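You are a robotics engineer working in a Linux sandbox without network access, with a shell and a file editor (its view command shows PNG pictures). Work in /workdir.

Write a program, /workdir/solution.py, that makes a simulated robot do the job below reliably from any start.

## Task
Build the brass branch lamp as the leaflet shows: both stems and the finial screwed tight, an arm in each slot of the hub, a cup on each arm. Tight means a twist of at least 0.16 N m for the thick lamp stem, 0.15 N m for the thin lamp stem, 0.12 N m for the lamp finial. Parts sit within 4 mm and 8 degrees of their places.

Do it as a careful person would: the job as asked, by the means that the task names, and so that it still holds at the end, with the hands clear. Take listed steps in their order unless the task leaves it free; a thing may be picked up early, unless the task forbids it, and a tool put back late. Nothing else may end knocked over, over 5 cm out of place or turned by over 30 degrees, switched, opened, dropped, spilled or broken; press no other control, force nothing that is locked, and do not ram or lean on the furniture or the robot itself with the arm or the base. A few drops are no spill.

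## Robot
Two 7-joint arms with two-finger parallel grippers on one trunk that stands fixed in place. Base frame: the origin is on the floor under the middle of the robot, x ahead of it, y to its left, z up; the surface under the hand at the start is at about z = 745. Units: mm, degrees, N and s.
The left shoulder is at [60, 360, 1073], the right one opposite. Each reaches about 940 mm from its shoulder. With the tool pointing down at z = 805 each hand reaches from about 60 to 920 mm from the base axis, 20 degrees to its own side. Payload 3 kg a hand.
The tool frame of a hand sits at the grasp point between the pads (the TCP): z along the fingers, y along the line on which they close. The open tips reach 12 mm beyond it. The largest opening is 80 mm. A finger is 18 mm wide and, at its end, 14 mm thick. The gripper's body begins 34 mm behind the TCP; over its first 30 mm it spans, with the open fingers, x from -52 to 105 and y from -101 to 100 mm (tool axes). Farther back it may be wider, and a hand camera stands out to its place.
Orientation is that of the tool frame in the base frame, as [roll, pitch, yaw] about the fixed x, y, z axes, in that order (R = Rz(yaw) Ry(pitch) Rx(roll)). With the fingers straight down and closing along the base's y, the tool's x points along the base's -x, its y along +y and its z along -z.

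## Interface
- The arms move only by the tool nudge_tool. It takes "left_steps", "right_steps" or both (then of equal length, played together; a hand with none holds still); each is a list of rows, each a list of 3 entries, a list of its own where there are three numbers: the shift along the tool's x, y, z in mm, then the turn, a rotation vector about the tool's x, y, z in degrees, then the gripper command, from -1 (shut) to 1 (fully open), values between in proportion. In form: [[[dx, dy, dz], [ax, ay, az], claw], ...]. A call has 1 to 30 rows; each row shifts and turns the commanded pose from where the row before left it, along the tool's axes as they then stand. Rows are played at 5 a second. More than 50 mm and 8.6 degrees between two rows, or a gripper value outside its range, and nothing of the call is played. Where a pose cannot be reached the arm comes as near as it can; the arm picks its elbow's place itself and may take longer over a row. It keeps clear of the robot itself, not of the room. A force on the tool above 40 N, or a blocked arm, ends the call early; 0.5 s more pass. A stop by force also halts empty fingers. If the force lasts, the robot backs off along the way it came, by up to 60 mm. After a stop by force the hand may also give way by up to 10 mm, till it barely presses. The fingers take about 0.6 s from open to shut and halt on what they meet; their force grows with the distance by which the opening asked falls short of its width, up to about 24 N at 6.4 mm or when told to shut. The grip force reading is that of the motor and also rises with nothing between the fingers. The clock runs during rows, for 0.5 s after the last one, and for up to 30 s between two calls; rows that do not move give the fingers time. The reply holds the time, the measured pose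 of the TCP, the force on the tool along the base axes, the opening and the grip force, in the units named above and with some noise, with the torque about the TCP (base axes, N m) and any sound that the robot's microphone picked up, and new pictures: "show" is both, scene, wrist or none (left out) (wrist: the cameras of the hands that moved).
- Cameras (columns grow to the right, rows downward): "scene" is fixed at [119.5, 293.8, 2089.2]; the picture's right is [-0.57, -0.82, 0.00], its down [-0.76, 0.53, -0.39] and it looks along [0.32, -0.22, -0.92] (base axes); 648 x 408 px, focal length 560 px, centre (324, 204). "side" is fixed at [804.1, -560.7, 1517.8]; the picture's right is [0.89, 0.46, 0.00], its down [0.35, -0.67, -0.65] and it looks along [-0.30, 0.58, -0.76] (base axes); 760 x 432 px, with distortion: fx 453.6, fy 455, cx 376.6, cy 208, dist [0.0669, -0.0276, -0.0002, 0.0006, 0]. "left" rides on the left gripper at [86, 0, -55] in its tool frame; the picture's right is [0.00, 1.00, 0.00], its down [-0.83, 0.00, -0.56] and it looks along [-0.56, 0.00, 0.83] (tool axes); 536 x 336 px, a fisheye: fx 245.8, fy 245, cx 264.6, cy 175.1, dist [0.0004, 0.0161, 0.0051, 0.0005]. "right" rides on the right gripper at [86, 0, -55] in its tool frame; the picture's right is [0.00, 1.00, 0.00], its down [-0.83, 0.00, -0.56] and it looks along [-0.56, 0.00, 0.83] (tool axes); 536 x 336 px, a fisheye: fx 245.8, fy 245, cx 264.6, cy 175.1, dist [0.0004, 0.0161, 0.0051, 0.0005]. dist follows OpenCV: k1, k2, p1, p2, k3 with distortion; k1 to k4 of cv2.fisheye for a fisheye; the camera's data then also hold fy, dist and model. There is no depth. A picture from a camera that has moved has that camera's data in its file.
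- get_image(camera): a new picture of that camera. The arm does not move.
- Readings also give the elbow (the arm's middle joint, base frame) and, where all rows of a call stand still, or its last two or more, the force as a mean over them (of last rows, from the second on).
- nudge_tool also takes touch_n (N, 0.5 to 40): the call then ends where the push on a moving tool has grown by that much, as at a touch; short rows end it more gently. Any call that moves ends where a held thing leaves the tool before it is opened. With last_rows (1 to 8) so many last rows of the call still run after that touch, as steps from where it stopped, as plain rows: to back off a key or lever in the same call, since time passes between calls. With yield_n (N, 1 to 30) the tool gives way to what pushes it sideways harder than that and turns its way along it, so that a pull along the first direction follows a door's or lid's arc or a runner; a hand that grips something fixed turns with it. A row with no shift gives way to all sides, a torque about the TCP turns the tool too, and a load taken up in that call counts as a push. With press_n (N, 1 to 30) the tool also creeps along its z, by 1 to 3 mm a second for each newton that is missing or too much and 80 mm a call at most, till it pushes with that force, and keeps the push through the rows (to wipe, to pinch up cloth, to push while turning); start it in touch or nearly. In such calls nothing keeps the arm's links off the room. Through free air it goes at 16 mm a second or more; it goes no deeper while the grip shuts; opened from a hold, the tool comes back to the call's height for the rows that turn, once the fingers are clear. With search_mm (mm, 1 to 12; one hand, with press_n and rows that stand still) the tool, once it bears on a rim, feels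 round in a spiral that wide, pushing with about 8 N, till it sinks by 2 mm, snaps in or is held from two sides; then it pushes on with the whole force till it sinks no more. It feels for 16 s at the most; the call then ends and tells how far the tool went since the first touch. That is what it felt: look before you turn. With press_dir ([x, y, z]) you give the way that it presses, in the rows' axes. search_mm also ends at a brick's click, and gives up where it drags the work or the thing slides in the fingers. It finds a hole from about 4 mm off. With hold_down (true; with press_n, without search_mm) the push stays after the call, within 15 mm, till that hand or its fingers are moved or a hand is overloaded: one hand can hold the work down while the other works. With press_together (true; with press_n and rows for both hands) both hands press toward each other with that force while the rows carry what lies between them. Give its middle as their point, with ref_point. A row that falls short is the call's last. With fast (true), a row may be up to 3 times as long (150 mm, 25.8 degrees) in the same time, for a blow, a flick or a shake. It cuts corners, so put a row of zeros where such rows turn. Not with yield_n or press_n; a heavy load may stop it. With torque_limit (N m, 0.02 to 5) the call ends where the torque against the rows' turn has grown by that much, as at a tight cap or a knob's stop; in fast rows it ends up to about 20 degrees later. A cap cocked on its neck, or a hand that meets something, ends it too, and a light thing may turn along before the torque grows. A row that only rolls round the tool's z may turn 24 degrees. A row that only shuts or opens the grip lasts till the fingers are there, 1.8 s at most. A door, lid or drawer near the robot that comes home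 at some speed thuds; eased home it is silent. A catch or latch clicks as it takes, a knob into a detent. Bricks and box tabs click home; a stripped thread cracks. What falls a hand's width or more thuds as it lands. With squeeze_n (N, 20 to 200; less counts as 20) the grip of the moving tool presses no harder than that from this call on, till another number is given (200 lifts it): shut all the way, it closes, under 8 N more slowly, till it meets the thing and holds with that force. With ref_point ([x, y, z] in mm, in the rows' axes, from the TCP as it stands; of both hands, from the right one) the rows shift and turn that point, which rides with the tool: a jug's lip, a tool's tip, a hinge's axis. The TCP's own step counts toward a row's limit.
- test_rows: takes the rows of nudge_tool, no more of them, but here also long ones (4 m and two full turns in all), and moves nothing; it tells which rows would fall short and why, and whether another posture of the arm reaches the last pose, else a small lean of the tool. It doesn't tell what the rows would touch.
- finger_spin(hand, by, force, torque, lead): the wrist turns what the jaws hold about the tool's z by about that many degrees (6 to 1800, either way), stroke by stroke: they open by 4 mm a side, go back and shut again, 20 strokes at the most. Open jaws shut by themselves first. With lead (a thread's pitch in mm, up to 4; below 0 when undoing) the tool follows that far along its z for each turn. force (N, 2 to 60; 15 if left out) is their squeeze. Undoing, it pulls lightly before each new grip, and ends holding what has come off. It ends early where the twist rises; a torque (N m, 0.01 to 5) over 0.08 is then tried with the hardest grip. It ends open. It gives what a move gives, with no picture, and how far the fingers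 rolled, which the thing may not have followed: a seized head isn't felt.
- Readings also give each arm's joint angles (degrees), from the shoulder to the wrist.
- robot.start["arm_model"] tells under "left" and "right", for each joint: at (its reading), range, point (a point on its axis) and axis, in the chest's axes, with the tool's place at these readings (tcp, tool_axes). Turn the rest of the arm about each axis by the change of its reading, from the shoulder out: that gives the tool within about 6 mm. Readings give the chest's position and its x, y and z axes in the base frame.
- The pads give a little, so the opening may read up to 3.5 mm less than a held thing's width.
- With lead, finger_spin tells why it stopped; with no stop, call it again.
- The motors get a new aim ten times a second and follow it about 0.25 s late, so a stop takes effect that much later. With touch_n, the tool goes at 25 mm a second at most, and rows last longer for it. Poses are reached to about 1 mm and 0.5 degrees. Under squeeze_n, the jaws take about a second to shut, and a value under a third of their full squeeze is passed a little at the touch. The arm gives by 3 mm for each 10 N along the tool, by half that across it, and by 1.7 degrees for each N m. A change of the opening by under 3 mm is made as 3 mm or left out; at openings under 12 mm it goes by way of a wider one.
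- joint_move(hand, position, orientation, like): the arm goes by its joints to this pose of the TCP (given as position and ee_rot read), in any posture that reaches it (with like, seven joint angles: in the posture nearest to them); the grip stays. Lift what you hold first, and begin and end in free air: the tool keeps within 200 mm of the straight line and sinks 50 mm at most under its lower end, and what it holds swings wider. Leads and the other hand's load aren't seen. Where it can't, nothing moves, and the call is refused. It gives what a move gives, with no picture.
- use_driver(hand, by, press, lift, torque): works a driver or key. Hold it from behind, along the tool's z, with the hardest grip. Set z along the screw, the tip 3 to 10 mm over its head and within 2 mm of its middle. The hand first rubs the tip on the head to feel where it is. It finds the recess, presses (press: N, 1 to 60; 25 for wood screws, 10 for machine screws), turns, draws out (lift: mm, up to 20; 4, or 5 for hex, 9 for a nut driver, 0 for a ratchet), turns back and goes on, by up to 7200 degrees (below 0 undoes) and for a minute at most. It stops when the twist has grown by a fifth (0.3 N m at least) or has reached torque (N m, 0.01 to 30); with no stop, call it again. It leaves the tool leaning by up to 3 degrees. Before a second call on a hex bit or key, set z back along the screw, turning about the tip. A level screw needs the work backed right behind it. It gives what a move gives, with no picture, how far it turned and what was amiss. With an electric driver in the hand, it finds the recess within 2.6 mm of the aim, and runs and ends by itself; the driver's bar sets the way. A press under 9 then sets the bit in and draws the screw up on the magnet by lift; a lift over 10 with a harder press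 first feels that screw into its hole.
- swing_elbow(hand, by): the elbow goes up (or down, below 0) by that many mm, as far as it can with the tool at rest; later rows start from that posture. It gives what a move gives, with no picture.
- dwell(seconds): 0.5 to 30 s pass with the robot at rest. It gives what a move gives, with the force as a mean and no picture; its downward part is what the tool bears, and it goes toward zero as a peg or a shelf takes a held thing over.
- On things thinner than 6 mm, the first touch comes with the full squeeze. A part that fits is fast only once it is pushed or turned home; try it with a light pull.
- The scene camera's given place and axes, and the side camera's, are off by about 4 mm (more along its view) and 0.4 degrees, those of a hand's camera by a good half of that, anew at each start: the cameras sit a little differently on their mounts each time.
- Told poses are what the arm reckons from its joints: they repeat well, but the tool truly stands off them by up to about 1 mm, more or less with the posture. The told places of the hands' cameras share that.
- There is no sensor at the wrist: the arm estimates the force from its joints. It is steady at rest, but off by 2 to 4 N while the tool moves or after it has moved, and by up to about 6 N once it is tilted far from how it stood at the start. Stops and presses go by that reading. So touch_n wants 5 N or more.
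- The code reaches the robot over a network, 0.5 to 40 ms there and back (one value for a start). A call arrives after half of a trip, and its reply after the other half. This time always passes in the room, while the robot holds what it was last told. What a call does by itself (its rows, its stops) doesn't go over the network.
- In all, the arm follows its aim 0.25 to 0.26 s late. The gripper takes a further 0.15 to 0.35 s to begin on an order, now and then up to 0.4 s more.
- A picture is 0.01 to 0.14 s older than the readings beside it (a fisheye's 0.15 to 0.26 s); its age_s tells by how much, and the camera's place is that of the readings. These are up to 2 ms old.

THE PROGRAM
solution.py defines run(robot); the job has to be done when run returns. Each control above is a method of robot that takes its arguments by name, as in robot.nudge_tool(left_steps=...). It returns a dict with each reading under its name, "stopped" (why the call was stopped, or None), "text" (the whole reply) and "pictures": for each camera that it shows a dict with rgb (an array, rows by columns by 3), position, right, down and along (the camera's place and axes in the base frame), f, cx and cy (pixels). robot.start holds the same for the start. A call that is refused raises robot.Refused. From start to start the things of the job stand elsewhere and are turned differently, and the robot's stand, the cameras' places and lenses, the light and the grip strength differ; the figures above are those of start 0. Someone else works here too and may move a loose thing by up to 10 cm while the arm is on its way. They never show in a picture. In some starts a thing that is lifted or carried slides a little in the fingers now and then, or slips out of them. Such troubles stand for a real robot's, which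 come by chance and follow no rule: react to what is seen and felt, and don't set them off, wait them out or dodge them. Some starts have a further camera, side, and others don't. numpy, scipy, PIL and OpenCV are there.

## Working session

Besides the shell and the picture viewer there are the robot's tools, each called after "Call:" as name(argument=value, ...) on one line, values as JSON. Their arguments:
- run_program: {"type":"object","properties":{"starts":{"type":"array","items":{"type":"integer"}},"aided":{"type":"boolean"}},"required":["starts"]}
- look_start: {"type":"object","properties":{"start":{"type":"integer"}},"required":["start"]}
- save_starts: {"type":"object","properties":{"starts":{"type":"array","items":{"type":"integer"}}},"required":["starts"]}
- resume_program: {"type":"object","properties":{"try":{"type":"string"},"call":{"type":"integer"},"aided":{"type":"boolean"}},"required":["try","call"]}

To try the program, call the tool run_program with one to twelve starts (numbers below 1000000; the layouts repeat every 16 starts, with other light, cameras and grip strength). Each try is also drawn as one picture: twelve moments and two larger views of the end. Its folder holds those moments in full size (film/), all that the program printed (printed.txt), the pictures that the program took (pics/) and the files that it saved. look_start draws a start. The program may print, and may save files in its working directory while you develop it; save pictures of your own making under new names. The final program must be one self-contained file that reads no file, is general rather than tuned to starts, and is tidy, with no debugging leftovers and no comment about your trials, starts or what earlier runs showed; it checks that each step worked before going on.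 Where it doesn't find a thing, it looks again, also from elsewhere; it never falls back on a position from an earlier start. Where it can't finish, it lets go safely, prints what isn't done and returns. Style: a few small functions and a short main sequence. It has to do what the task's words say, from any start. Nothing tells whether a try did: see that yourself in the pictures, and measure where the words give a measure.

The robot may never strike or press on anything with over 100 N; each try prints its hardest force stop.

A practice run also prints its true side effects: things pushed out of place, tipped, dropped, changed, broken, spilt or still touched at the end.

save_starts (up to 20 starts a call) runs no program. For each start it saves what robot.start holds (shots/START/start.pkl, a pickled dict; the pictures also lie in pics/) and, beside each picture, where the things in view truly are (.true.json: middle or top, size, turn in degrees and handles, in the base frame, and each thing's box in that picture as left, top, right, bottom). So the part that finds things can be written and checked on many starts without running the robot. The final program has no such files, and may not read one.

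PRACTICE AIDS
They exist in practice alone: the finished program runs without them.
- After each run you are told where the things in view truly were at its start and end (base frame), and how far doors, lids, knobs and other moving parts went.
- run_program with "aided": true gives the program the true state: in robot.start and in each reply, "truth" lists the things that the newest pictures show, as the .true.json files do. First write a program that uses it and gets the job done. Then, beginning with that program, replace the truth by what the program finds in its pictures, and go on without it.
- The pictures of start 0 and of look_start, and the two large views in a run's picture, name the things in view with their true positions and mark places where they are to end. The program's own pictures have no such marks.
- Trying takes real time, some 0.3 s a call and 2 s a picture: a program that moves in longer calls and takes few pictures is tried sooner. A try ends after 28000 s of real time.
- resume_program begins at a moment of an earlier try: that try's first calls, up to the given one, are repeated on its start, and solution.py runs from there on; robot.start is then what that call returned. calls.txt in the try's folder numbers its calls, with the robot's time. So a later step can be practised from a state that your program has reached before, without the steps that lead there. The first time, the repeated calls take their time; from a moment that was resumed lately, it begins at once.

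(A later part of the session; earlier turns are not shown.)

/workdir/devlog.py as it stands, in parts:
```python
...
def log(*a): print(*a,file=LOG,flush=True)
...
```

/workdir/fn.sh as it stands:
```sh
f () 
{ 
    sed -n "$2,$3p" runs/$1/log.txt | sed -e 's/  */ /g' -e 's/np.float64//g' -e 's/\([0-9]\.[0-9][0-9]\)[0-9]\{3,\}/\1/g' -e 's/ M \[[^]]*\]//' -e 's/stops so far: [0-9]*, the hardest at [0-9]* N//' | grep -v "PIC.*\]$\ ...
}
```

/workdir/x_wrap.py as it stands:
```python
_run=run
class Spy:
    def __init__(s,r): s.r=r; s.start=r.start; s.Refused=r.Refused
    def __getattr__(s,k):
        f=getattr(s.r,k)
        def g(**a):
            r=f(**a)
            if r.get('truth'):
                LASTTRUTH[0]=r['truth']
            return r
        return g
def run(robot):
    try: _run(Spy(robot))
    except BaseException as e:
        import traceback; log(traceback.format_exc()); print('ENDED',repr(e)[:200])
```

Call:
run_program(starts=[128,129,130,131,133,134,137,138])

```text
start 128: the program ran to its end; ended at 1733 s after 899 calls; force stops 0; side effects: none; picture: runs/039_start128/film.png
truly, at the start (base frame, mm): slotted lamp hub middle [741.0, -61.0, 764.0], turned -90.0 degrees; lamp arm middle [541.0, 164.0, 758.0], turned 100.0 degrees; lamp arm middle [606.0, 277.0, 776.0], turned -90.0 degrees; lamp arm middle [661.0, 277.0, 776.0], turned -90.0 degrees; lamp arm middle [716.0, 277.0, 776.0], turned -90.0 degrees; lamp arm middle [771.0, 277.0, 776.0], turned -90.0 degrees; wick cup middle [539.0, -208.0, 766.0], turned 165.0 degrees; wick cup middle [651.0, -226.0, 766.0], turned 109.0 degrees; wick cup middle [737.0, -251.0, 766.0], turned -107.0 degrees; wick cup middle [551.0, -275.0, 766.0], turned -159.0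 degrees; wick cup middle [737.0, -127.0, 766.0], turned 16.0 degrees; top dish middle [597.0, 439.0, 765.0], turned -173.0 degrees; thick lamp stem middle [624.0, -163.0, 770.0], turned 11.0 degrees; thin lamp stem middle [571.0, -40.0, 765.0], turned -154.0 degrees; lamp finial middle [559.0, -95.0, 765.0], turned 66.0 degrees; green parts board middle [671.0, 79.0, 759.0], turned -90.0 degrees
truly, at the end (base frame, mm): slotted lamp hub middle [649.0, 79.0, 856.0], turned -28.0 degrees; lamp arm middle [689.0, 39.0, 870.0], turned -46.0 degrees; lamp arm middle [642.0, 135.0, 870.0], turned 98.0 degrees; lamp arm middle [700.0, 104.0, 870.0], turned 26.0 degrees; lamp arm middle [593.0, 89.0, 870.0], turned 170.0 degrees; lamp arm middle [622.0, 30.0, 870.0], turned -120.0 degrees; wick cup middle [637.0, 169.0, 895.0], turned 152.0 degrees; wick cup middle [817.0, -18.0, 769.0], turned -132.0 degrees; wick cup middle [559.0, 95.0, 895.0], turned 121.0 degrees; wick cup middle [731.0, 119.0, 895.0], turned -173.0 degrees; wick cup middle [712.0, 14.0, 895.0], turned -172.0 degrees; top dish middle [649.0, 80.0, 941.0], turned 74.0 degrees; thick lamp stem middle [649.0, 79.0, 830.0], turned 58.0 degrees; thin lamp stem middle [649.0, 79.0, 914.0], turned -70.0 degrees; lamp finial middle [649.0, 79.0, 977.0], turned -148.0 degrees; teacloth middle [695.0, 583.0, 768.0], its own corners [[662.0, 568.0, 745.0], [731.0, 512.0, 746.0], [775.0, 652.0, 746.0], [605.0, 634.0, 746.0]], 29% lying open
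Setback: the arm has slipped out
test drop arm 0.78
Setback: the arm has slipped out
test drop cup 0.62
Setback: the cup has slipped out
test drop cup 0.49
Setback: the cup has slipped out
Setback: no cup can be taken
Setback: no cup can be taken
Setback: no cup can be taken
Setback: no cup can be taken
Not done: cup, the last check of threads and seats

start 129: the program ran to its end; ended at 1985 s after 957 calls; force stops 0; side effects: none; picture: runs/039_start129/film.png
truly, at the start (base frame, mm): slotted lamp hub middle [765.0, -100.0, 764.0], turned -170.0 degrees; lamp arm middle [544.0, 289.0, 767.0], turned 163.0 degrees; lamp arm middle [548.0, 217.0, 758.0], turned -156.0 degrees; lamp arm middle [520.0, 75.0, 756.0], turned 17.0 degrees; lamp arm middle [716.0, 277.0, 776.0], turned -90.0 degrees; lamp arm middle [790.0, 281.0, 758.0], turned -119.0 degrees; wick cup middle [516.0, -134.0, 766.0], turned -102.0 degrees; wick cup middle [744.0, -269.0, 766.0], turned 166.0 degrees; wick cup middle [536.0, -44.0, 766.0], turned 116.0 degrees; wick cup middle [529.0, -271.0, 766.0], turned -35.0 degrees; wick cup middle [621.0, -284.0, 766.0], turned -29.0 degrees; top dish middle [562.0, 411.0, 765.0], turned 157.0 degrees; thick lamp stem middle [612.0, -179.0, 770.0], turned 131.0 degrees; thin lamp stem middle [675.0, -120.0, 765.0], turned -57.0 degrees; lamp finial middle [603.0, -79.0, 765.0], turned 67.0 degrees; lamp foot middle [691.0, 79.0, 773.0], turned -90.0 degrees
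truly, at the end (base frame, mm): slotted lamp hub middle [647.0, 79.0, 856.0], turned -102.0 degrees; lamp arm middle [592.0, 91.0, 870.0], turned 168.0 degrees; lamp arm middle [619.0, 30.0, 870.0], turned -121.0 degrees; lamp arm middle [699.0, 102.0, 870.0], turned 23.0 degrees; lamp arm middle [685.0, 36.0, 870.0], turned -48.0 degrees; lamp arm middle [642.0, 135.0, 870.0], turned 96.0 degrees; wick cup middle [731.0, 115.0, 895.0], turned -175.0 degrees; wick cup middle [707.0, 11.0, 895.0], turned -62.0 degrees; wick cup middle [639.0, 169.0, 895.0], turned 1.0 degrees; wick cup middle [602.0, 1.0, 895.0], turned -94.0 degrees; wick cup middle [558.0, 98.0, 895.0], turned -33.0 degrees; top dish middle [647.0, 79.0, 941.0], turned 35.0 degrees; thick lamp stem middle [647.0, 79.0, 830.0], turned 43.0 degrees; thin lamp stem middle [647.0, 79.0, 914.0], turned -91.0 degrees; lamp finial middle [647.0, 79.0, 977.0], turned -109.0 degrees; teacloth middle [695.0, 583.0, 768.0], its own corners [[662.0, 568.0, 745.0], [731.0, 512.0, 746.0], [775.0, 652.0, 746.0], [605.0, 635.0, 746.0]], 29% lying open
Setback: the hub is not where it was
Setback: the arm has slipped out
Setback: the arm is not seen in the fingers
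test drop arm 0.27
Setback: the arm has slipped out
test drop cup 0.79
Setback: the cup has slipped out
test drop cup 0.52
Setback: the cup has slipped out
The lamp is built.

start 130: the program ran to its end; ended at 2453 s after 1335 calls; force stops 0; side effects: samai arm is still touched; picture: runs/039_start130/film.png
truly, at the start (base frame, mm): slotted lamp hub middle [524.0, -46.0, 764.0], turned -16.0 degrees; lamp arm middle [524.0, 382.0, 755.0], turned -123.0 degrees; lamp arm middle [543.0, 177.0, 758.0], turned -135.0 degrees; lamp arm middle [661.0, 327.0, 776.0], turned -90.0 degrees; lamp arm middle [716.0, 327.0, 776.0], turned -90.0 degrees; lamp arm middle [586.0, 261.0, 758.0], turned -147.0 degrees; wick cup middle [514.0, -148.0, 766.0], turned -5.0 degrees; wick cup middle [739.0, -238.0, 766.0], turned 48.0 degrees; wick cup middle [761.0, -1.0, 766.0], turned 45.0 degrees; wick cup middle [746.0, -144.0, 766.0], turned 47.0 degrees; wick cup middle [666.0, -225.0, 766.0], turned -86.0 degrees; top dish middle [599.0, 495.0, 765.0], turned -148.0 degrees; thick lamp stem middle [533.0, -212.0, 770.0], turned 53.0 degrees; thin lamp stem middle [663.0, -46.0, 765.0], turned 154.0 degrees; lamp finial middle [622.0, -6.0, 765.0], turned -130.0 degrees; lamp foot middle [691.0, 129.0, 773.0], turned -90.0 degrees
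truly, at the end (base frame, mm): slotted lamp hub middle [648.0, 134.0, 856.0], turned -40.0 degrees; lamp arm middle [610.0, 93.0, 870.0], turned -133.0 degrees; lamp arm middle [679.0, 88.0, 870.0], turned -55.0 degrees; lamp arm middle [703.0, 149.0, 870.0], turned 14.0 degrees; lamp arm middle [595.0, 156.0, 870.0], turned 158.0 degrees; lamp arm middle [652.0, 191.0, 870.0], turned 86.0 degrees; wick cup middle [563.0, 169.0, 895.0], turned 31.0 degrees; wick cup middle [611.0, 61.0, 769.0], turned 84.0 degrees; wick cup middle [654.0, 226.0, 895.0], turned -39.0 degrees; wick cup middle [563.0, -147.0, 766.0], turned -161.0 degrees; wick cup middle [736.0, 157.0, 895.0], turned 33.0 degrees; top dish middle [648.0, 135.0, 941.0], turned 131.0 degrees; thick lamp stem middle [647.0, 135.0, 830.0], turned -102.0 degrees; thin lamp stem middle [647.0, 134.0, 914.0], turned 130.0 degrees; lamp finial middle [647.0, 134.0, 977.0], turned -157.0 degrees; lamp foot middle [647.0, 135.0, 773.0], turned -101.0 degrees
Setback: the finial is not where it was
Setback: no hand can seat the arm
test drop arm 0.38
Setback: the arm has slipped out
test drop cup 0.35
Setback: the cup has slipped out
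Setback: no cup can be taken
Setback: the cup was not gripped
Setback: the left arm was stopped on its way
Setback: a cup lay under the branches
test drop cup 0.62
Setback: the cup has slipped out
Setback: no cup can be taken
Setback: the right arm was stopped on its way
ENDED SystemExit('too many troubles')

start 131: the program ran to its end; ended at 2123 s after 1126 calls; force stops 0; side effects: none; picture: runs/039_start131/film.png
truly, at the start (base frame, mm): slotted lamp hub middle [641.0, -61.0, 764.0], turned -90.0 degrees; lamp arm middle [463.0, 205.0, 758.0], turned 155.0 degrees; lamp arm middle [418.0, 435.0, 755.0], turned -92.0 degrees; lamp arm middle [561.0, 277.0, 776.0], turned -90.0 degrees; lamp arm middle [616.0, 277.0, 776.0], turned -90.0 degrees; lamp arm middle [674.0, 412.0, 758.0], turned -87.0 degrees; wick cup middle [429.0, -170.0, 766.0], turned -45.0 degrees; wick cup middle [528.0, -194.0, 766.0], turned -13.0 degrees; wick cup middle [662.0, -170.0, 766.0], turned -21.0 degrees; wick cup middle [414.0, -257.0, 766.0], turned -44.0 degrees; wick cup middle [629.0, -263.0, 766.0], turned 26.0 degrees; top dish middle [480.0, 420.0, 765.0], turned -7.0 degrees; thick lamp stem middle [595.0, -127.0, 770.0], turned -64.0 degrees; thin lamp stem middle [453.0, -47.0, 765.0], turned 157.0 degrees; lamp finial middle [669.0, -110.0, 765.0], turned 6.0 degrees; lamp foot middle [591.0, 79.0, 773.0], turned -90.0 degrees
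truly, at the end (base frame, mm): slotted lamp hub middle [593.0, 96.0, 856.0], turned 126.0 degrees; lamp arm middle [639.0, 129.0, 870.0], turned 36.0 degrees; lamp arm middle [576.0, 42.0, 870.0], turned -108.0 degrees; lamp arm middle [576.0, 150.0, 870.0], turned 108.0 degrees; lamp arm middle [536.0, 96.0, 870.0], turned -180.0 degrees; lamp arm middle [639.0, 62.0, 870.0], turned -36.0 degrees; wick cup middle [666.0, 149.0, 895.0], turned -96.0 degrees; wick cup middle [565.0, 182.0, 895.0], turned 91.0 degrees; wick cup middle [502.0, 95.0, 895.0], turned -18.0 degrees; wick cup middle [667.0, 42.0, 895.0], turned -91.0 degrees; wick cup middle [565.0, 9.0, 895.0], turned 91.0 degrees; top dish middle [593.0, 96.0, 941.0], turned 13.0 degrees; thick lamp stem middle [593.0, 96.0, 830.0], turned -95.0 degrees; thin lamp stem middle [593.0, 96.0, 914.0], turned -48.0 degrees; lamp finial middle [593.0, 96.0, 977.0], turned -112.0 degrees; teacloth middle [595.0, 583.0, 768.0], its own corners [[562.0, 568.0, 745.0], [631.0, 512.0, 746.0], [675.0, 652.0, 746.0], [505.0, 635.0, 746.0]], 29% lying open
Setback: the thick stem is not where it was
Setback: the thin stem has slipped out
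test drop arm 0.82
Setback: the arm has slipped out
Setback: the arm does not go in
Setback: the cup has slipped out
test drop cup 0.13
Setback: the cup has slipped out
test drop cup 0.55
Setback: the cup has slipped out
Setback: the cup is not where it was
Setback: the cup has slipped out
The lamp is built.

start 133: the program ran to its end; ended at 2216 s after 1224 calls; force stops 0; side effects: none; picture: runs/039_start133/film.png
truly, at the start (base frame, mm): slotted lamp hub middle [600.0, -84.0, 764.0], turned -139.0 degrees; lamp arm middle [428.0, 395.0, 755.0], turned -134.0 degrees; lamp arm middle [506.0, 277.0, 776.0], turned -90.0 degrees; lamp arm middle [561.0, 277.0, 776.0], turned -90.0 degrees; lamp arm middle [468.0, 169.0, 758.0], turned -114.0 degrees; lamp arm middle [671.0, 277.0, 776.0], turned -90.0 degrees; wick cup middle [433.0, -257.0, 766.0], turned -170.0 degrees; wick cup middle [625.0, -272.0, 766.0], turned 94.0 degrees; wick cup middle [420.0, -146.0, 766.0], turned 34.0 degrees; wick cup middle [504.0, -216.0, 766.0], turned -180.0 degrees; wick cup middle [628.0, -164.0, 766.0], turned 180.0 degrees; top dish middle [541.0, 409.0, 765.0], turned -90.0 degrees; thick lamp stem middle [510.0, -164.0, 770.0], turned 64.0 degrees; thin lamp stem middle [463.0, -35.0, 765.0], turned 142.0 degrees; lamp finial middle [481.0, -105.0, 765.0], turned -9.0 degrees; lamp foot middle [591.0, 79.0, 773.0], turned -90.0 degrees
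truly, at the end (base frame, mm): slotted lamp hub middle [591.0, 78.0, 856.0], turned -18.0 degrees; lamp arm middle [574.0, 24.0, 870.0], turned -108.0 degrees; lamp arm middle [637.0, 45.0, 870.0], turned -36.0 degrees; lamp arm middle [573.0, 132.0, 870.0], turned 108.0 degrees; lamp arm middle [637.0, 112.0, 870.0], turned 36.0 degrees; lamp arm middle [535.0, 78.0, 870.0], turned -180.0 degrees; wick cup middle [563.0, -8.0, 895.0], turned -157.0 degrees; wick cup middle [665.0, 25.0, 895.0], turned -165.0 degrees; wick cup middle [664.0, 132.0, 895.0], turned -18.0 degrees; wick cup middle [500.0, 78.0, 895.0], turned 125.0 degrees; wick cup middle [563.0, 165.0, 895.0], turned -126.0 degrees; top dish middle [592.0, 79.0, 941.0], turned -30.0 degrees; thick lamp stem middle [591.0, 79.0, 830.0], turned -91.0 degrees; thin lamp stem middle [591.0, 79.0, 914.0], turned 86.0 degrees; lamp finial middle [591.0, 79.0, 977.0], turned 37.0 degrees; teacloth middle [595.0, 583.0, 768.0], its own corners [[562.0, 568.0, 745.0], [631.0, 512.0, 746.0], [675.0, 652.0, 746.0], [505.0, 635.0, 746.0]], 28% lying open
Setback: the thick stem is not where it was
Setback: the arm does not go in
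test drop arm 0.47
Setback: the arm has slipped out
test drop cup 0.10
Setback: the cup has slipped out
Setback: the cup is not where it was
Setback: a cup lay under the branches
test drop cup 0.67
Setback: the cup has slipped out
The lamp is built.

start 134: the program ran to its end; ended at 1885 s after 986 calls; force stops 1, the hardest at 40 N; side effects: none; picture: runs/039_start134/film.png
truly, at the start (base frame, mm): slotted lamp hub middle [651.0, -122.0, 764.0], turned 92.0 degrees; lamp arm middle [458.0, 125.0, 754.0], turned -1.0 degrees; lamp arm middle [695.0, 320.0, 758.0], turned -4.0 degrees; lamp arm middle [474.0, 53.0, 758.0], turned -85.0 degrees; lamp arm middle [666.0, 227.0, 776.0], turned -90.0 degrees; lamp arm middle [721.0, 227.0, 776.0], turned -90.0 degrees; wick cup middle [462.0, -206.0, 766.0], turned 14.0 degrees; wick cup middle [591.0, -241.0, 766.0], turned -90.0 degrees; wick cup middle [703.0, -220.0, 766.0], turned 149.0 degrees; wick cup middle [472.0, -297.0, 766.0], turned -138.0 degrees; wick cup middle [631.0, -321.0, 766.0], turned -90.0 degrees; top dish middle [510.0, 380.0, 765.0], turned -16.0 degrees; thick lamp stem middle [555.0, -292.0, 770.0], turned 100.0 degrees; thin lamp stem middle [676.0, -336.0, 765.0], turned 110.0 degrees; lamp finial middle [525.0, -177.0, 765.0], turned 56.0 degrees; lamp leaflet middle [898.0, 93.0, 878.0], turned -89.0 degrees
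truly, at the end (base frame, mm): slotted lamp hub middle [635.0, 30.0, 856.0], turned 122.0 degrees; lamp arm middle [614.0, -23.0, 870.0], turned -112.0 degrees; lamp arm middle [679.0, -7.0, 870.0], turned -40.0 degrees; lamp arm middle [621.0, 84.0, 870.0], turned 104.0 degrees; lamp arm middle [683.0, 60.0, 870.0], turned 32.0 degrees; lamp arm middle [578.0, 33.0, 870.0], turned 177.0 degrees; wick cup middle [612.0, 118.0, 895.0], turned -52.0 degrees; wick cup middle [705.0, -28.0, 895.0], turned -131.0 degrees; wick cup middle [601.0, -55.0, 895.0], turned -170.0 degrees; wick cup middle [712.0, 79.0, 895.0], turned -59.0 degrees; wick cup middle [544.0, 35.0, 895.0], turned 158.0 degrees; top dish middle [635.0, 29.0, 941.0], turned 45.0 degrees; thick lamp stem middle [635.0, 29.0, 830.0], turned -93.0 degrees; thin lamp stem middle [635.0, 29.0, 914.0], turned -113.0 degrees; lamp finial middle [635.0, 29.0, 977.0], turned 74.0 degrees; teacloth middle [645.0, 533.0, 768.0], its own corners [[612.0, 518.0, 745.0], [681.0, 462.0, 746.0], [725.0, 602.0, 746.0], [555.0, 585.0, 746.0]], 29% lying open
Setback: the finial has slipped out
test drop arm 0.85
Setback: the arm has slipped out
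Setback: the arm was not handed over
test drop cup 0.87
Setback: the cup has slipped out
test drop cup 0.40
Setback: the cup has slipped out
Setback: the arm was not gripped
The lamp is built.

start 137: the program ran to its end; ended at 1682 s after 836 calls; force stops 0; side effects: none; picture: runs/039_start137/film.png
truly, at the start (base frame, mm): slotted lamp hub middle [741.0, -142.0, 764.0], turned -31.0 degrees; lamp arm middle [532.0, 168.0, 758.0], turned 127.0 degrees; lamp arm middle [606.0, 177.0, 776.0], turned -90.0 degrees; lamp arm middle [661.0, 177.0, 776.0], turned -90.0 degrees; lamp arm middle [716.0, 177.0, 776.0], turned -90.0 degrees; lamp arm middle [771.0, 177.0, 776.0], turned -90.0 degrees; wick cup middle [549.0, -309.0, 766.0], turned 79.0 degrees; wick cup middle [762.0, -351.0, 766.0], turned -88.0 degrees; wick cup middle [721.0, -291.0, 766.0], turned -90.0 degrees; wick cup middle [622.0, -287.0, 766.0], turned -107.0 degrees; wick cup middle [618.0, -142.0, 766.0], turned 170.0 degrees; top dish middle [627.0, 337.0, 765.0], turned -179.0 degrees; thick lamp stem middle [571.0, -151.0, 798.0], turned -90.0 degrees; thin lamp stem middle [603.0, -391.0, 765.0], turned 171.0 degrees; lamp finial middle [757.0, -300.0, 765.0], turned -148.0 degrees; lamp foot middle [691.0, -21.0, 773.0], turned -90.0 degrees
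truly, at the end (base frame, mm): slotted lamp hub middle [647.0, -21.0, 856.0], turned -162.0 degrees; lamp arm middle [693.0, 12.0, 870.0], turned 36.0 degrees; lamp arm middle [693.0, -55.0, 870.0], turned -36.0 degrees; lamp arm middle [630.0, -75.0, 870.0], turned -108.0 degrees; lamp arm middle [630.0, 33.0, 870.0], turned 108.0 degrees; lamp arm middle [591.0, -21.0, 870.0], turned 180.0 degrees; wick cup middle [556.0, -21.0, 895.0], turned 19.0 degrees; wick cup middle [721.0, 32.0, 895.0], turned 89.0 degrees; wick cup middle [620.0, 65.0, 895.0], turned 53.0 degrees; wick cup middle [720.0, -75.0, 895.0], turned -24.0 degrees; wick cup middle [619.0, -108.0, 895.0], turned 148.0 degrees; top dish middle [647.0, -21.0, 941.0], turned 78.0 degrees; thick lamp stem middle [647.0, -21.0, 830.0], turned -110.0 degrees; thin lamp stem middle [647.0, -21.0, 914.0], turned -68.0 degrees; lamp finial middle [647.0, -21.0, 977.0], turned -133.0 degrees; teacloth middle [695.0, 483.0, 768.0], its own corners [[662.0, 468.0, 745.0], [731.0, 412.0, 746.0], [775.0, 552.0, 746.0], [605.0, 535.0, 746.0]], 29% lying open
test drop arm 0.67
Setback: the arm has slipped out
test drop cup 0.14
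Setback: the cup has slipped out
Setback: the right arm was stopped on its way
test drop cup 0.93
Setback: the cup has slipped out
The lamp is built.

start 138: the program ran to its end; ended at 1493 s after 731 calls; force stops 0; side effects: none; picture: runs/039_start138/film.png
truly, at the start (base frame, mm): slotted lamp hub middle [603.0, -135.0, 764.0], turned -81.0 degrees; lamp arm middle [451.0, 227.0, 776.0], turned -90.0 degrees; lamp arm middle [524.0, 290.0, 758.0], turned -46.0 degrees; lamp arm middle [460.0, 110.0, 758.0], turned 170.0 degrees; lamp arm middle [616.0, 227.0, 776.0], turned -90.0 degrees; lamp arm middle [702.0, 301.0, 758.0], turned -96.0 degrees; wick cup middle [415.0, -299.0, 766.0], turned 100.0 degrees; wick cup middle [541.0, -241.0, 766.0], turned -90.0 degrees; wick cup middle [670.0, -284.0, 766.0], turned -155.0 degrees; wick cup middle [501.0, -321.0, 766.0], turned -90.0 degrees; wick cup middle [518.0, -99.0, 766.0], turned 179.0 degrees; top dish middle [506.0, 379.0, 765.0], turned 86.0 degrees; thick lamp stem middle [453.0, -202.0, 770.0], turned -70.0 degrees; thin lamp stem middle [605.0, -274.0, 765.0], turned 6.0 degrees; lamp finial middle [638.0, -222.0, 765.0], turned 176.0 degrees; lamp foot middle [591.0, 29.0, 773.0], turned -90.0 degrees
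truly, at the end (base frame, mm): slotted lamp hub middle [590.0, 28.0, 856.0], turned 126.0 degrees; lamp arm middle [635.0, -6.0, 870.0], turned -38.0 degrees; lamp arm middle [574.0, -28.0, 880.0], turned -108.0 degrees; lamp arm middle [636.0, 61.0, 870.0], turned 36.0 degrees; lamp arm middle [573.0, 82.0, 870.0], turned 108.0 degrees; lamp arm middle [703.0, 298.0, 758.0], turned -96.0 degrees; wick cup middle [415.0, -299.0, 766.0], turned 100.0 degrees; wick cup middle [537.0, -238.0, 766.0], turned -92.0 degrees; wick cup middle [670.0, -284.0, 766.0], turned -155.0 degrees; wick cup middle [501.0, -321.0, 766.0], turned -90.0 degrees; wick cup middle [518.0, -99.0, 766.0], turned 179.0 degrees; top dish middle [590.0, 29.0, 941.0], turned 154.0 degrees; thick lamp stem middle [590.0, 29.0, 830.0], turned 53.0 degrees; thin lamp stem middle [590.0, 29.0, 914.0], turned -138.0 degrees; lamp finial middle [590.0, 29.0, 977.0], turned -128.0 degrees; teacloth middle [595.0, 533.0, 768.0], its own corners [[562.0, 518.0, 745.0], [631.0, 462.0, 746.0], [675.0, 602.0, 746.0], [505.0, 585.0, 746.0]], 29% lying open
Setback: the thin stem has slipped out
test drop arm 0.99
Setback: the arm has slipped out
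Setback: the arm was not gripped
Setback: the arm was not gripped
Setback: the arm was not gripped
Setback: the arm was not gripped
Setback: the arm is not where it was
Setback: the arm is not where it was
Setback: the arm was not gripped
Not done: arm, arm, arm, cup, cup, cup, cup, cup, the last check of threads and seats
```

```bash
cd /workdir; cat >> fn.sh <<'EOF'
g () { # g RUN PATTERN before after [nth] [width]
  n=$(grep -n "$2" runs/$1/log.txt | sed -n "${5:-1}p" | cut -d: -f1); echo "== $1 line $n"; sed -n "$((n-$3)),$((n+$4))p" runs/$1/log.txt | sed -e 's/  */ /g' -e 's/np.float64//g' -e 's/\([0-9]\.[0-9][0-9]\)[0-9]\{3,\}/\1/g' -e 's/ M \[[^]]*\]//' -e 's/stops so far: [0-9]*, the hardest at [0-9]* N//' | grep -v "travel vias" | sed 's/\(PIC [0-9]*\).*/\1/' | cut -c1-${6:-170}
}
EOF
. ./fn.sh; grep -n "above 40\|40 N" runs/039_start134/log.txt | head -1 | cut -c1-50; g 039_start134 "hardest at 40" 9 4 1 230; grep -n "  lamp " runs/039_start131/log.txt | awk '{n=$1; gsub(/[][]/,""); y=$NF; if (p && (y-p>3||p-y>3)) print n,$0; p=y}' | cut -c1-120 | head; g 039_start137 "TROUBLE the right arm was stopped" 7 1 1 260
```

```text
1788:    #836 l t1643.8 [543.7 -10.2 785.3] [-169.
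== 039_start134 line 1788
POSTURE [ 54.7 1.6 0. 128.7 -48.7 54.2 -82.3]
 #832 l t1637.9 [510.1 -25.7 828.2] [-169.3, -36.9, 8.2] F [ 0.7 -1.8 -0.6] w 79.9 0.0 q [ 46 29 1 119 -67 40 -65] 
 #833 l PIC 250
 see support 0.86 moved ((0.35), (0.47))
 cup [543.2 -9.6 779.2] yaw -154.6 tilt 179.8
 strained 1
 #834 l t1640.4 [528.9 -15.7 800.9] [-168.8, -36.8, 7.8] F [-0.6 -1.3 0.3] w 38.0 0.0 q [ 44 34 -1 116 -70 38 -64] 
 #835 l t1642.7 [543. -9.7 780.9] [-168.8, -36.9, 7.8] F [ 0.3 -2.1 0.7] w 38.0 0.1 q [ 44 37 -2 114 -72 36 -63] 
 short 0.4 low False
 #836 l t1643.8 [543.7 -10.2 785.3] [-169.2, -36.6, 7.7] F [-0.3 -2.1 0.2] w 21.8 38.0 q [ 44 36 -1 114 -72 36 -64] stopped in row 1 (left hand): the force on the tool passed its limit a 
 #837 l t1644.5 [543.7 -10.3 785.3] [-169.2, -36.6, 7.7] F [ 0.1 -2.1 -0.6] w 21.8 37.9 q [ 44 36 -1 114 -72 36 -64] 
 width 21.8 nominal 24
 #838 l t1646.4 [544.3 -11.6 819.7] [-169.2, -36.6, 7.7] F [ 0.2 -1.9 -0.6] w 21.8 38.2 q [ 43 32 0 116 -69 38 -68] 
 #839 l PIC 251
958: 958:  lamp right support 0.82 167 moved -0.1 -2.5 -0.  to 590.7  75.1
1145: 1145:  lamp left support 0.82 134 moved  2.1  8.2 -0.7 to 592.7  84.1
1170: 1170:  lamp left support 0.78 119 moved  4.7 15.2 -1.3 to 595.2  91. 
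1181: 1181:  lamp left support 0.21 -57 moved 3.4 5.9 0.5 to 593.9  81.8
1185: 1185:  lamp left support 0.29 -48 moved  4.6 12.4 -1.7 to 595.1  88.2
1285: 1285:  lamp left support 0.83 334 moved  0.3 -0.4 -0.  to 592.9  94.7
== 039_start137 line 1523
 #719 l PIC 219
 lamp left support 0.74 129 moved [-2.9 4. -0.2] to [647.2 -21.3]
 #720 r PIC 220
 lamp right support 0.67 74 moved [-1.5 2.4 -0.9] to [648.5 -22.9]
 seated? cup support 0.72 76 [-0.2 0.1 0.1] [-0.2 -1.5 -3.6]
 cup [723.1 -78.7 881.9] yaw 140.1 tilt 1.9
 #721 r t1486.0 [730.5 -80.3 932.3] [169.6, 22.5, -39.5] F [-0.7 -0.4 -2.2] w 55.8 0.1 q [ 18 69 3 26 11 105 -122] right hand out of reach, approached as far as the arm can: row 2 (row 2: the arm is stretched; short by 11.0 mm and 0.0 degrees)
TROUBLE the right arm was stopped on its way
 #722 l t1487.0 [680. 78.6 975.4] [179.9, 50.7, 105.0] F [-0.6 -0.5 -3.6] w 79.6 0.1 q [ 17 22 2 111 74 41 -114] 
```

```bash
cd /workdir; . ./fn.sh; f 039_start131 1120 1195 150 | grep -v "^ *cup \[\|^ *arm \[" | sed 's/\(PIC [0-9]*\).*/\1/; s/ q \[[^]]*\]//' | cut -c1-135; grep -E "#836 " runs/039_start134/log.txt | cut -c150-520
```

```text
 #535 l t1226.8 [ 487.4 420.1 1070.4] [-179.9, 0.1, 56.3] F [ 0.3 0.2 -0.9] w 79.6 0.0 
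 peek left rating 2.5 cost 7.6 eye [373.1 179.4 960.9] tilt 12
 #536 l t1231.1 [455.5 131.7 925.2] [179.9, 11.8, 149.9] F [ 1.9 0.4 -0.1] w 79.6 0.0 
 lamp left support 0.75 117 moved [0.8 0.9 0.1] to [591.3 76.8]
 hold arm support 0.57 32 change [0.9 0.4 1.7] [-0.3 2. 0.1]
 #538 r t1233.7 [572.7 3.9 901.7] [179.4, 43.9, -109.9] F [ 2. -11.9 0.8] w 3.5 37.8 
 lamp left support 0.79 131 moved [ 0.8 0.8 -0.1] to [591.4 76.6]
 hold arm support 0.31 -7 change [-2.2 -0.1 -7.1] [ 0. -6.6 0. ]
 lamp left support 0.80 134 moved [ 1.1 0.9 -0. ] to [591.6 76.8]
 hold arm support 0.68 55 change [-1.1 0.6 -7.2] [-0. -7.3 0.1]
 #542 r t1236.7 [569.9 16.3 890.4] [179.9, 36.0, -107.6] F [-2.1 -5.7 -0.6] w 3.9 38.1 
 #543 r t1237.9 [570. 16.3 888.9] [-179.9, 36.5, -107.4] F [-2.8 -3.8 0.2] w 3.9 38.2 stopped in row 3 (right hand): the f
 #544 r t1240.4 [572.7 16.3 889.2] [179.5, 36.0, -108.9] F [-0.3 -3.1 0.5] w 3.5 37.9 
 #545 r t1241.9 [572.6 16.2 887. ] [179.5, 36.2, -108.9] F [ 0. -3.2 -0.4] w 3.5 38.0 stopped in row 3 (right hand): the f
 #546 r t1242.8 [572.1 16.5 886.3] [179.7, 36.5, -108.5] F [ 0. -5.2 2.6] w 3.5 38.0 
 short 5.8, then at 16.3
 lamp left support 0.82 134 moved [ 2.1 8.2 -0.7] to [592.7 84.1]
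 hold arm support 0.30 -16 change [ 2.4 0. -6.6] [-0. 3.8 -0. ]
 lamp left support 0.84 141 moved [ 1.8 8.4 -0.6] to [592.4 84.3]
 hold arm support 0.64 50 change [ 3.5 -0.3 -6.2] [ 0. 3.3 -0.1]
 tip off [ 7.5 0.3 16.8] entry 19.3
 #550 r t1245.8 [572.2 18.7 890.3] [179.4, 38.8, -108.7] F [-2.1 -7.5 -0.9] w 3.9 37.3 
 lamp left support 0.82 133 moved [ 2.6 10.7 -0.8] to [593.2 86.5]
 hold arm support 0.30 -15 change [ 0.6 -0. -0.6] [-0. -0.5 0. ]
 lamp left support 0.81 129 moved [ 2.7 10.7 -0.8] to [593.3 86.5]
 hold arm support 0.62 48 change [ 1.7 -0.8 -0.4] [ 0.1 -2.3 -0.1]
 #554 r t1249.0 [573.8 23.5 891.4] [179.0, 37.7, -109.0] F [-1. -5.5 -0.4] w 3.5 38.4 
 #555 r t1250.0 [573.8 23.8 890.3] [179.1, 37.7, -109.1] F [-1.2 -3.4 -0.6] w 3.5 38.0 stopped in row 3 (right hand): the 
 #556 r t1252.5 [574.3 24. 890.4] [179.1, 37.5, -108.9] F [-0.7 -7.7 2.1] w 3.5 38.0 
 #557 r t1253.8 [574.4 24. 884.1] [179.1, 37.8, -108.9] F [-0.4 -7.3 4.3] w 3.9 37.6 
 short 8.7, then at 16.1
 lamp left support 0.78 119 moved [ 4.7 15.2 -1.3] to [595.2 91. ]
 hold arm support 0.34 -10 change [ 1.5 0. -4.6] [-0. 6.3 -0. ]
 lamp left support 0.80 125 moved [ 4.8 15.2 -1.4] to [595.3 91. ]
 hold arm support 0.64 60 change [ 3.9 0.5 -5.3] [ 0.5 1.8 -0.1]
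 tip off [ 7. 0.6 16.8] entry 19.3
 #561 r t1257.0 [574.9 26.4 888.2] [178.9, 38.4, -108.7] F [-1.8 -6.6 -2.6] w 3.9 38.4 
 lamp left support 0.21 -57 moved [3.4 5.9 0.5] to [593.9 81.8]
 hold arm support 0.27 -20 change [-2.5 -0.1 7.3] [ 0. -1.5 0. ]
 lamp left support 0.29 -48 moved [ 4.6 12.4 -1.7] to [595.1 88.2]
 hold arm support 0.61 46 change [-2.4 -0.6 7.6] [ 0.1 -1.6 -0.1]
 #565 r t1261.1 [573.1 25.2 891.6] [178.3, 37.5, -108.8] F [-1.7 -3.8 -2.1] w 3.5 38.2 
 #566 r t1262.4 [573.7 26.4 887.2] [178.3, 38.4, -108.8] F [-3.4 -2.8 0.5] w 3.5 38.2 
 #567 r t1264.9 [573.6 26.8 888.4] [178.2, 38.1, -108.8] F [-3.2 -2.2 -2. ] w 3.5 38.0 
 #568 r t1265.9 [573.7 26.2 887.1] [178.3, 38.3, -108.9] F [-3.6 -2.3 0.9] w 3.5 38.7 
 short 3.9, then at 16.3
 lamp left support 0.32 -40 moved [ 4.9 13.5 -1.7] to [595.4 89.3]
ped in row 1 (left hand): the force on the tool passed its limit a stops so far: 1, the hardest at 40 N
```

```bash
cd /workdir; . ./fn.sh; n=$(grep -n "TESTDROP arm" runs/039_start138/log.txt | cut -d: -f1); tail -n +$n runs/039_start138/log.txt | grep -E "TESTDROP|^pick|see support|short|width|TROUBLE|seated|  arm \[|stopped" | sed -e 's/  */ /g' -e 's/np.float64//g' -e 's/\([0-9]\.[0-9][0-9]\)[0-9]\{3,\}/\1/g' -e 's/ M \[[^]]*\]//; s/ q \[[^]]*\]//' | cut -c1-125 | head -64
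```

```text
TESTDROP arm share 0.99 [572.9 -26.6 894.8] yaw -108.6 tilt 0.1
 #415 r t975.5 [560. -68.4 909.3] [-179.4, 34.0, -108.3] F [ 0.3 -2.5 2.8] w 0.0 32.0 stopped in row 10 (right hand): the for
 #416 r t976.7 [559.8 -69.2 908.4] [-179.9, 33.8, -108.6] F [-1.1 -3.1 3.9] w 0.0 32.0 stopped in row 3 (right hand): the for
TROUBLE the arm has slipped out
 seated? arm support 0.03 -178 [-0.3 0. 0.5] [ 0. -0.5 0.1]
 arm [532.7 28. 870.7] yaw 179.6 tilt 0.5
 seated? arm support 0.56 24 [-0.7 1. 8.3] [-0.5 -1.5 0.9]
 arm [573.2 -27.1 878.5] yaw -107.6 tilt 1.6
pick arm right hold 3 cost 5.3 [637. -7.4 870.2] yaw -36.5 tilt 0.0
 see support 0.57 moved ((7.65), (9.72))
 arm [643.5 -11.4 870.2] yaw -26.8 tilt 0.1
 #462 r t1053.8 [663.9 -21.5 897.3] [-179.9, 32.9, -26.5] F [ 1.1 -1. 2.3] w 18.2 0.1 stopped in row 3 (right hand): the forc
 short 29.1 low False
TROUBLE the arm was not gripped
 seated? arm support 0.60 50 [-0.1 0.2 1. ] [-0.2 0.5 -0.1]
 arm [636.9 -7.4 871.2] yaw -36.7 tilt 0.5
 seated? arm support 0.06 -175 [-1. 1.8 5.5] [-0.3 -2.3 2.3]
 arm [533.2 25.6 875.6] yaw -178.2 tilt 2.3
 seated? arm support 0.54 21 [0.6 1. 9.1] [-0.2 2.1 1. ]
 arm [572.5 -29. 879.3] yaw -107.5 tilt 2.1
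pick arm right hold 3 cost 35.3 [637.1 -7.2 870.2] yaw -36.5 tilt 0.0
 see support 0.57 moved ((12.65), (32.28))
 arm [630. 3.3 870.3] yaw -68.8 tilt 0.1
 #507 r t1132.8 [644.2 -21. 890.2] [-179.2, 39.8, -50.7] F [ 1.6 -1.1 0.1] w 18.2 0.1 stopped in row 3 (right hand): the forc
 short 24.4 low False
TROUBLE the arm was not gripped
 seated? arm support 0.62 57 [-0.1 0.3 0.9] [-0.2 0.5 -0. ]
 arm [636.9 -7.1 871.2] yaw -36.5 tilt 0.5
pick arm left hold 21 cost 33.8 [699.4 296.4 764.5] yaw -94.5 tilt 92.1
 see support 0.75 moved ((5.92), (0.44))
 arm [696.3 301.4 764.3] yaw -94.1 tilt 92.2
 see support 0.88 moved ((5.75), (0.97))
 arm [701.3 298.6 764.3] yaw -95.0 tilt 92.2
 see support 0.73 moved ((4.65), (1.21))
 arm [697.4 301.1 764.1] yaw -93.8 tilt 92.2
 short 1.0 low True
 width 0.0 nominal 9.5
TROUBLE the arm was not gripped
pick arm left hold 21 cost 59.3 [700. 296.7 763.7] yaw -95.9 tilt 92.4
 see support 0.78 moved ((3.85), (0.83))
 arm [698.1 300.1 763.4] yaw -95.1 tilt 92.3
 #584 l t1248.6 [681.4 339.5 769.4] [-175.1, 9.9, 175.7] F [-0.8 1.2 -2. ] w 24.1 0.1 stopped in row 9 (left hand): the force
 short 1.9 low True
 width 0.0 nominal 9.5
TROUBLE the arm was not gripped
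 seated? arm support 0.07 -168 [-1. 1.9 5.3] [-0.3 -2.5 2.5]
 arm [534.1 25.9 875.5] yaw -178.0 tilt 2.5
 seated? arm support 0.59 33 [ 0.4 -0. 11.6] [-0.1 0.7 -0. ]
 arm [572.5 -28. 881.8] yaw -108.5 tilt 0.7
pick arm right hold 1 cost 35.7 [637.2 -7.2 870.2] yaw -36.5 tilt 0.0
 see support 0.61 moved ((21.94), (35.20))
 arm [622.1 8.7 870.3] yaw -71.7 tilt 0.1
 see support 0.59 moved ((25.03), (31.75))
 arm [636.2 29.4 870.6] yaw -40.0 tilt 0.1
 see support 0.60 moved ((29.60), (56.14))
 arm [639. 58.9 870.5] yaw 16.2 tilt 0.5
TROUBLE the arm is not where it was
 seated? arm support 0.65 61 [-0. 0.1 0.6] [-0.2 0.6 -0.2]
 arm [637.4 -7.1 870.8] yaw -36.7 tilt 0.6
 seated? arm support 0.03 -174 [-0.3 0.1 -3.8] [ 0. -0.7 0.2]
 arm [533. 27.7 866.4] yaw 179.7 tilt 0.7
 seated? arm support 0.53 18 [ 0. 0.3 11.4] [-0.1 0.6 0.1]
 arm [572.6 -27.8 881.6] yaw -108.4 tilt 0.6
pick arm right hold 1 cost 35.7 [637.5 -7.2 870.2] yaw -36.5 tilt 0.0
```

```bash
cd /workdir; . ./fn.sh; grep -n "arm \[ *\(69\|70\)[0-9]\.[0-9]* *\(29\|30\)" runs/039_start138/log.txt | cut -c1-140 | head -20; grep -n "def log_bench" -A10 devlog.py | cut -c1-220; n=$(grep -n "TESTDROP arm" runs/039_start138/log.txt | cut -d: -f1); tail -n +$n runs/039_start138/log.txt | grep -E "PIC|TROUBLE|^pick" | awk '{printf "%s ", ($3=="PIC")? $2 $4 : $1}' | cut -c1-600; ls runs/039_start138/*.pkl | tail -2; ls runs/039_start138/pics | sed -n '200,204p'
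```

```text
69:   survey arm [703.8 298.8 758.2] yaw -95.5 tilt 90.0
283:   survey arm [703.4 298.4 758.4] yaw -95.4 tilt 90.1
930:   survey arm [703.8 298.  758.4] yaw -95.5 tilt 90.1
1047:   survey arm [704.  298.  758.4] yaw -95.6 tilt 90.1
1168:   survey arm [703.9 298.5 758.2] yaw -96.0 tilt 90.1
1169:   survey arm [699.4 296.4 764.5] yaw -94.5 tilt 92.1
1210:    arm [696.3 301.4 764.3] yaw -94.1 tilt 92.2
1215:    arm [701.3 298.6 764.3] yaw -95.0 tilt 92.2
1221:    arm [697.4 301.1 764.1] yaw -93.8 tilt 92.2
1282:   survey arm [707.  299.8 754.4] yaw -96.5 tilt 90.0
1283:   survey arm [700.  296.7 763.7] yaw -95.9 tilt 92.4
1307:    arm [698.1 300.1 763.4] yaw -95.1 tilt 92.3
1370:   survey arm [704.7 295.2 758.3] yaw -95.4 tilt 90.0
1497:   survey arm [704.2 295.1 758.3] yaw -95.9 tilt 90.0
1624:   survey arm [704.5 295.3 758.2] yaw -95.5 tilt 90.1
24:def log_bench(b):
25-    log('board',b.board)
26-    for p in b.lamp+b.loose: tru(p,'survey')
27-def checkpoint(b):
28-    import pickle
29-    names={id(p):i for i,p in enumerate(b.lamp)}
30-    st=dict(board=b.board,cams=[h.camera_error for h in b.hands],open=[h.opening for h in b.hands],loose=[(p.shape.name,p.pose) for p in b.loose],lamp=[(p.shape.name,p.offset,names.get(id(p.carrier))) for p in b.lamp]
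31-    log('CHECKPOINT call',CALLS[0],'lamp',len(b.lamp),'YAWS',[t['yaw'] for k in ('foot','thick','hub','thin','finial') for t in LASTTRUTH[0] if k in t['name'] and norm(np.array(t['centre'][:2])-b.lamp[0].pose[:2,3])<8
32-    if globals().get('LOGNAME') is None: pickle.dump(st,open('state%d.pkl'%CALLS[0],'wb'))
33-def on_trouble(b): pass
TROUBLE l124 l125 l126 l127 r128 r129 r130 r131 l132 r133 l134 r135 l136 r137 pick r138 TROUBLE l139 l140 l141 l142 r143 r144 r145 r146 l147 r148 l149 r150 l151 r152 pick r153 TROUBLE l154 l155 l156 l157 r158 r159 r160 r161 l162 r163 l164 r165 pick l166 l167 l168 TROUBLE l169 l170 l171 l172 r173 r174 r175 r176 l177 r178 pick l179 TROUBLE l180 l181 l182 l183 r184 r185 r186 r187 l188 r189 l190 r191 l192 r193 pick r194 r195 r196 TROUBLE l197 l198 l199 l200 r201 r202 r203 r204 l205 r206 l207 r208 l209 r210 pick r211 r212 r213 TROUBLE l214 l215 l216 l217 r218 r219 r220 r221 l222 r223 l224 r225 l226
runs/039_start138/state69.pkl
runs/039_start138/state93.pkl
350_left.png
353_left.json
353_left.png
359_left.json
359_left.png
```

```bash
cd /workdir; wc -l src/*; ls; cat build.py; cat fn.sh
```

```text
   87 src/a_geom.py
  131 src/b_shapes.py
  157 src/c_vision.py
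  150 src/d_search.py
   69 src/e_kin.py
   65 src/f_body.py
  137 src/g_hand.py
  211 src/h_bench.py
  140 src/i_plan.py
  221 src/j_carry.py
  259 src/k_fit.py
  176 src/l_main.py
 1803 total
alldiag.sh
allexpo.sh
allmock.sh
armstat.py
build.py
cam.py
dev.py
dev_hand.py
devlog.py
diag.py
ed.py
exp.py
expo.py
exposum.py
fl.sh
fn.sh
fuzz.py
fz.sh
holdstat.py
lg.sh
lint.py
log.txt
mem.py
mkresume.py
mock.py
model11.py
mont.py
old
pics
runs
shots
solution.py
src
start0
t1.py
t10.py
t11.py
t12.py
t13.py
t14.py
t15.py
t16.py
t17.py
t18.py
t19.py
t2.py
t20.py
t21.py
t22.py
t3.py
t4.py
t5.py
t6.py
t7.py
t8.py
t9.py
tl.py
tr.py
v
x_drop.py
x_few.py
x_first.py
x_jm.py
x_resume.py
x_seq.py
x_survey.py
x_wrap.py
"""python3 build.py dev|final [extra.py]  -> solution.py"""
import glob,sys,re
mode=sys.argv[1]
files=sorted(glob.glob('/workdir/src/*.py'))
if mode=='final':
    text=''.join(l for f in files for l in open(f) if '#DEV' not in l)
else:
    text=open(files[0]).read()+open('/workdir/devlog.py').read()+''.join(open(f).read() for f in files[1:])
    for f in sys.argv[2:]+['/workdir/x_wrap.py']: text+='\n'+open(f).read()
compile(text,'solution.py','exec')
open('/workdir/solution.py','w').write(text); print(len(text.split('\n')),'lines')
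f () 
{ 
    sed -n "$2,$3p" runs/$1/log.txt | sed -e 's/  */ /g' -e 's/np.float64//g' -e 's/\([0-9]\.[0-9][0-9]\)[0-9]\{3,\}/\1/g' -e 's/ M \[[^]]*\]//' -e 's/stops so far: [0-9]*, the hardest at [0-9]* N//' | grep -v "PIC.*\]$\|travel vias" | cut -c1-${4:-220}
}
g () { # g RUN PATTERN before after [nth] [width]
  n=$(grep -n "$2" runs/$1/log.txt | sed -n "${5:-1}p" | cut -d: -f1); echo "== $1 line $n"; sed -n "$((n-$3)),$((n+$4))p" runs/$1/log.txt | sed -e 's/  */ /g' -e 's/np.float64//g' -e 's/\([0-9]\.[0-9][0-9]\)[0-9]\{3,\}/\1/g' -e 's/ M \[[^]]*\]//' -e 's/stops so far: [0-9]*, the hardest at [0-9]* N//' | grep -v "travel vias" | sed 's/\(PIC [0-9]*\).*/\1/' | cut -c1-${6:-170}
}
```

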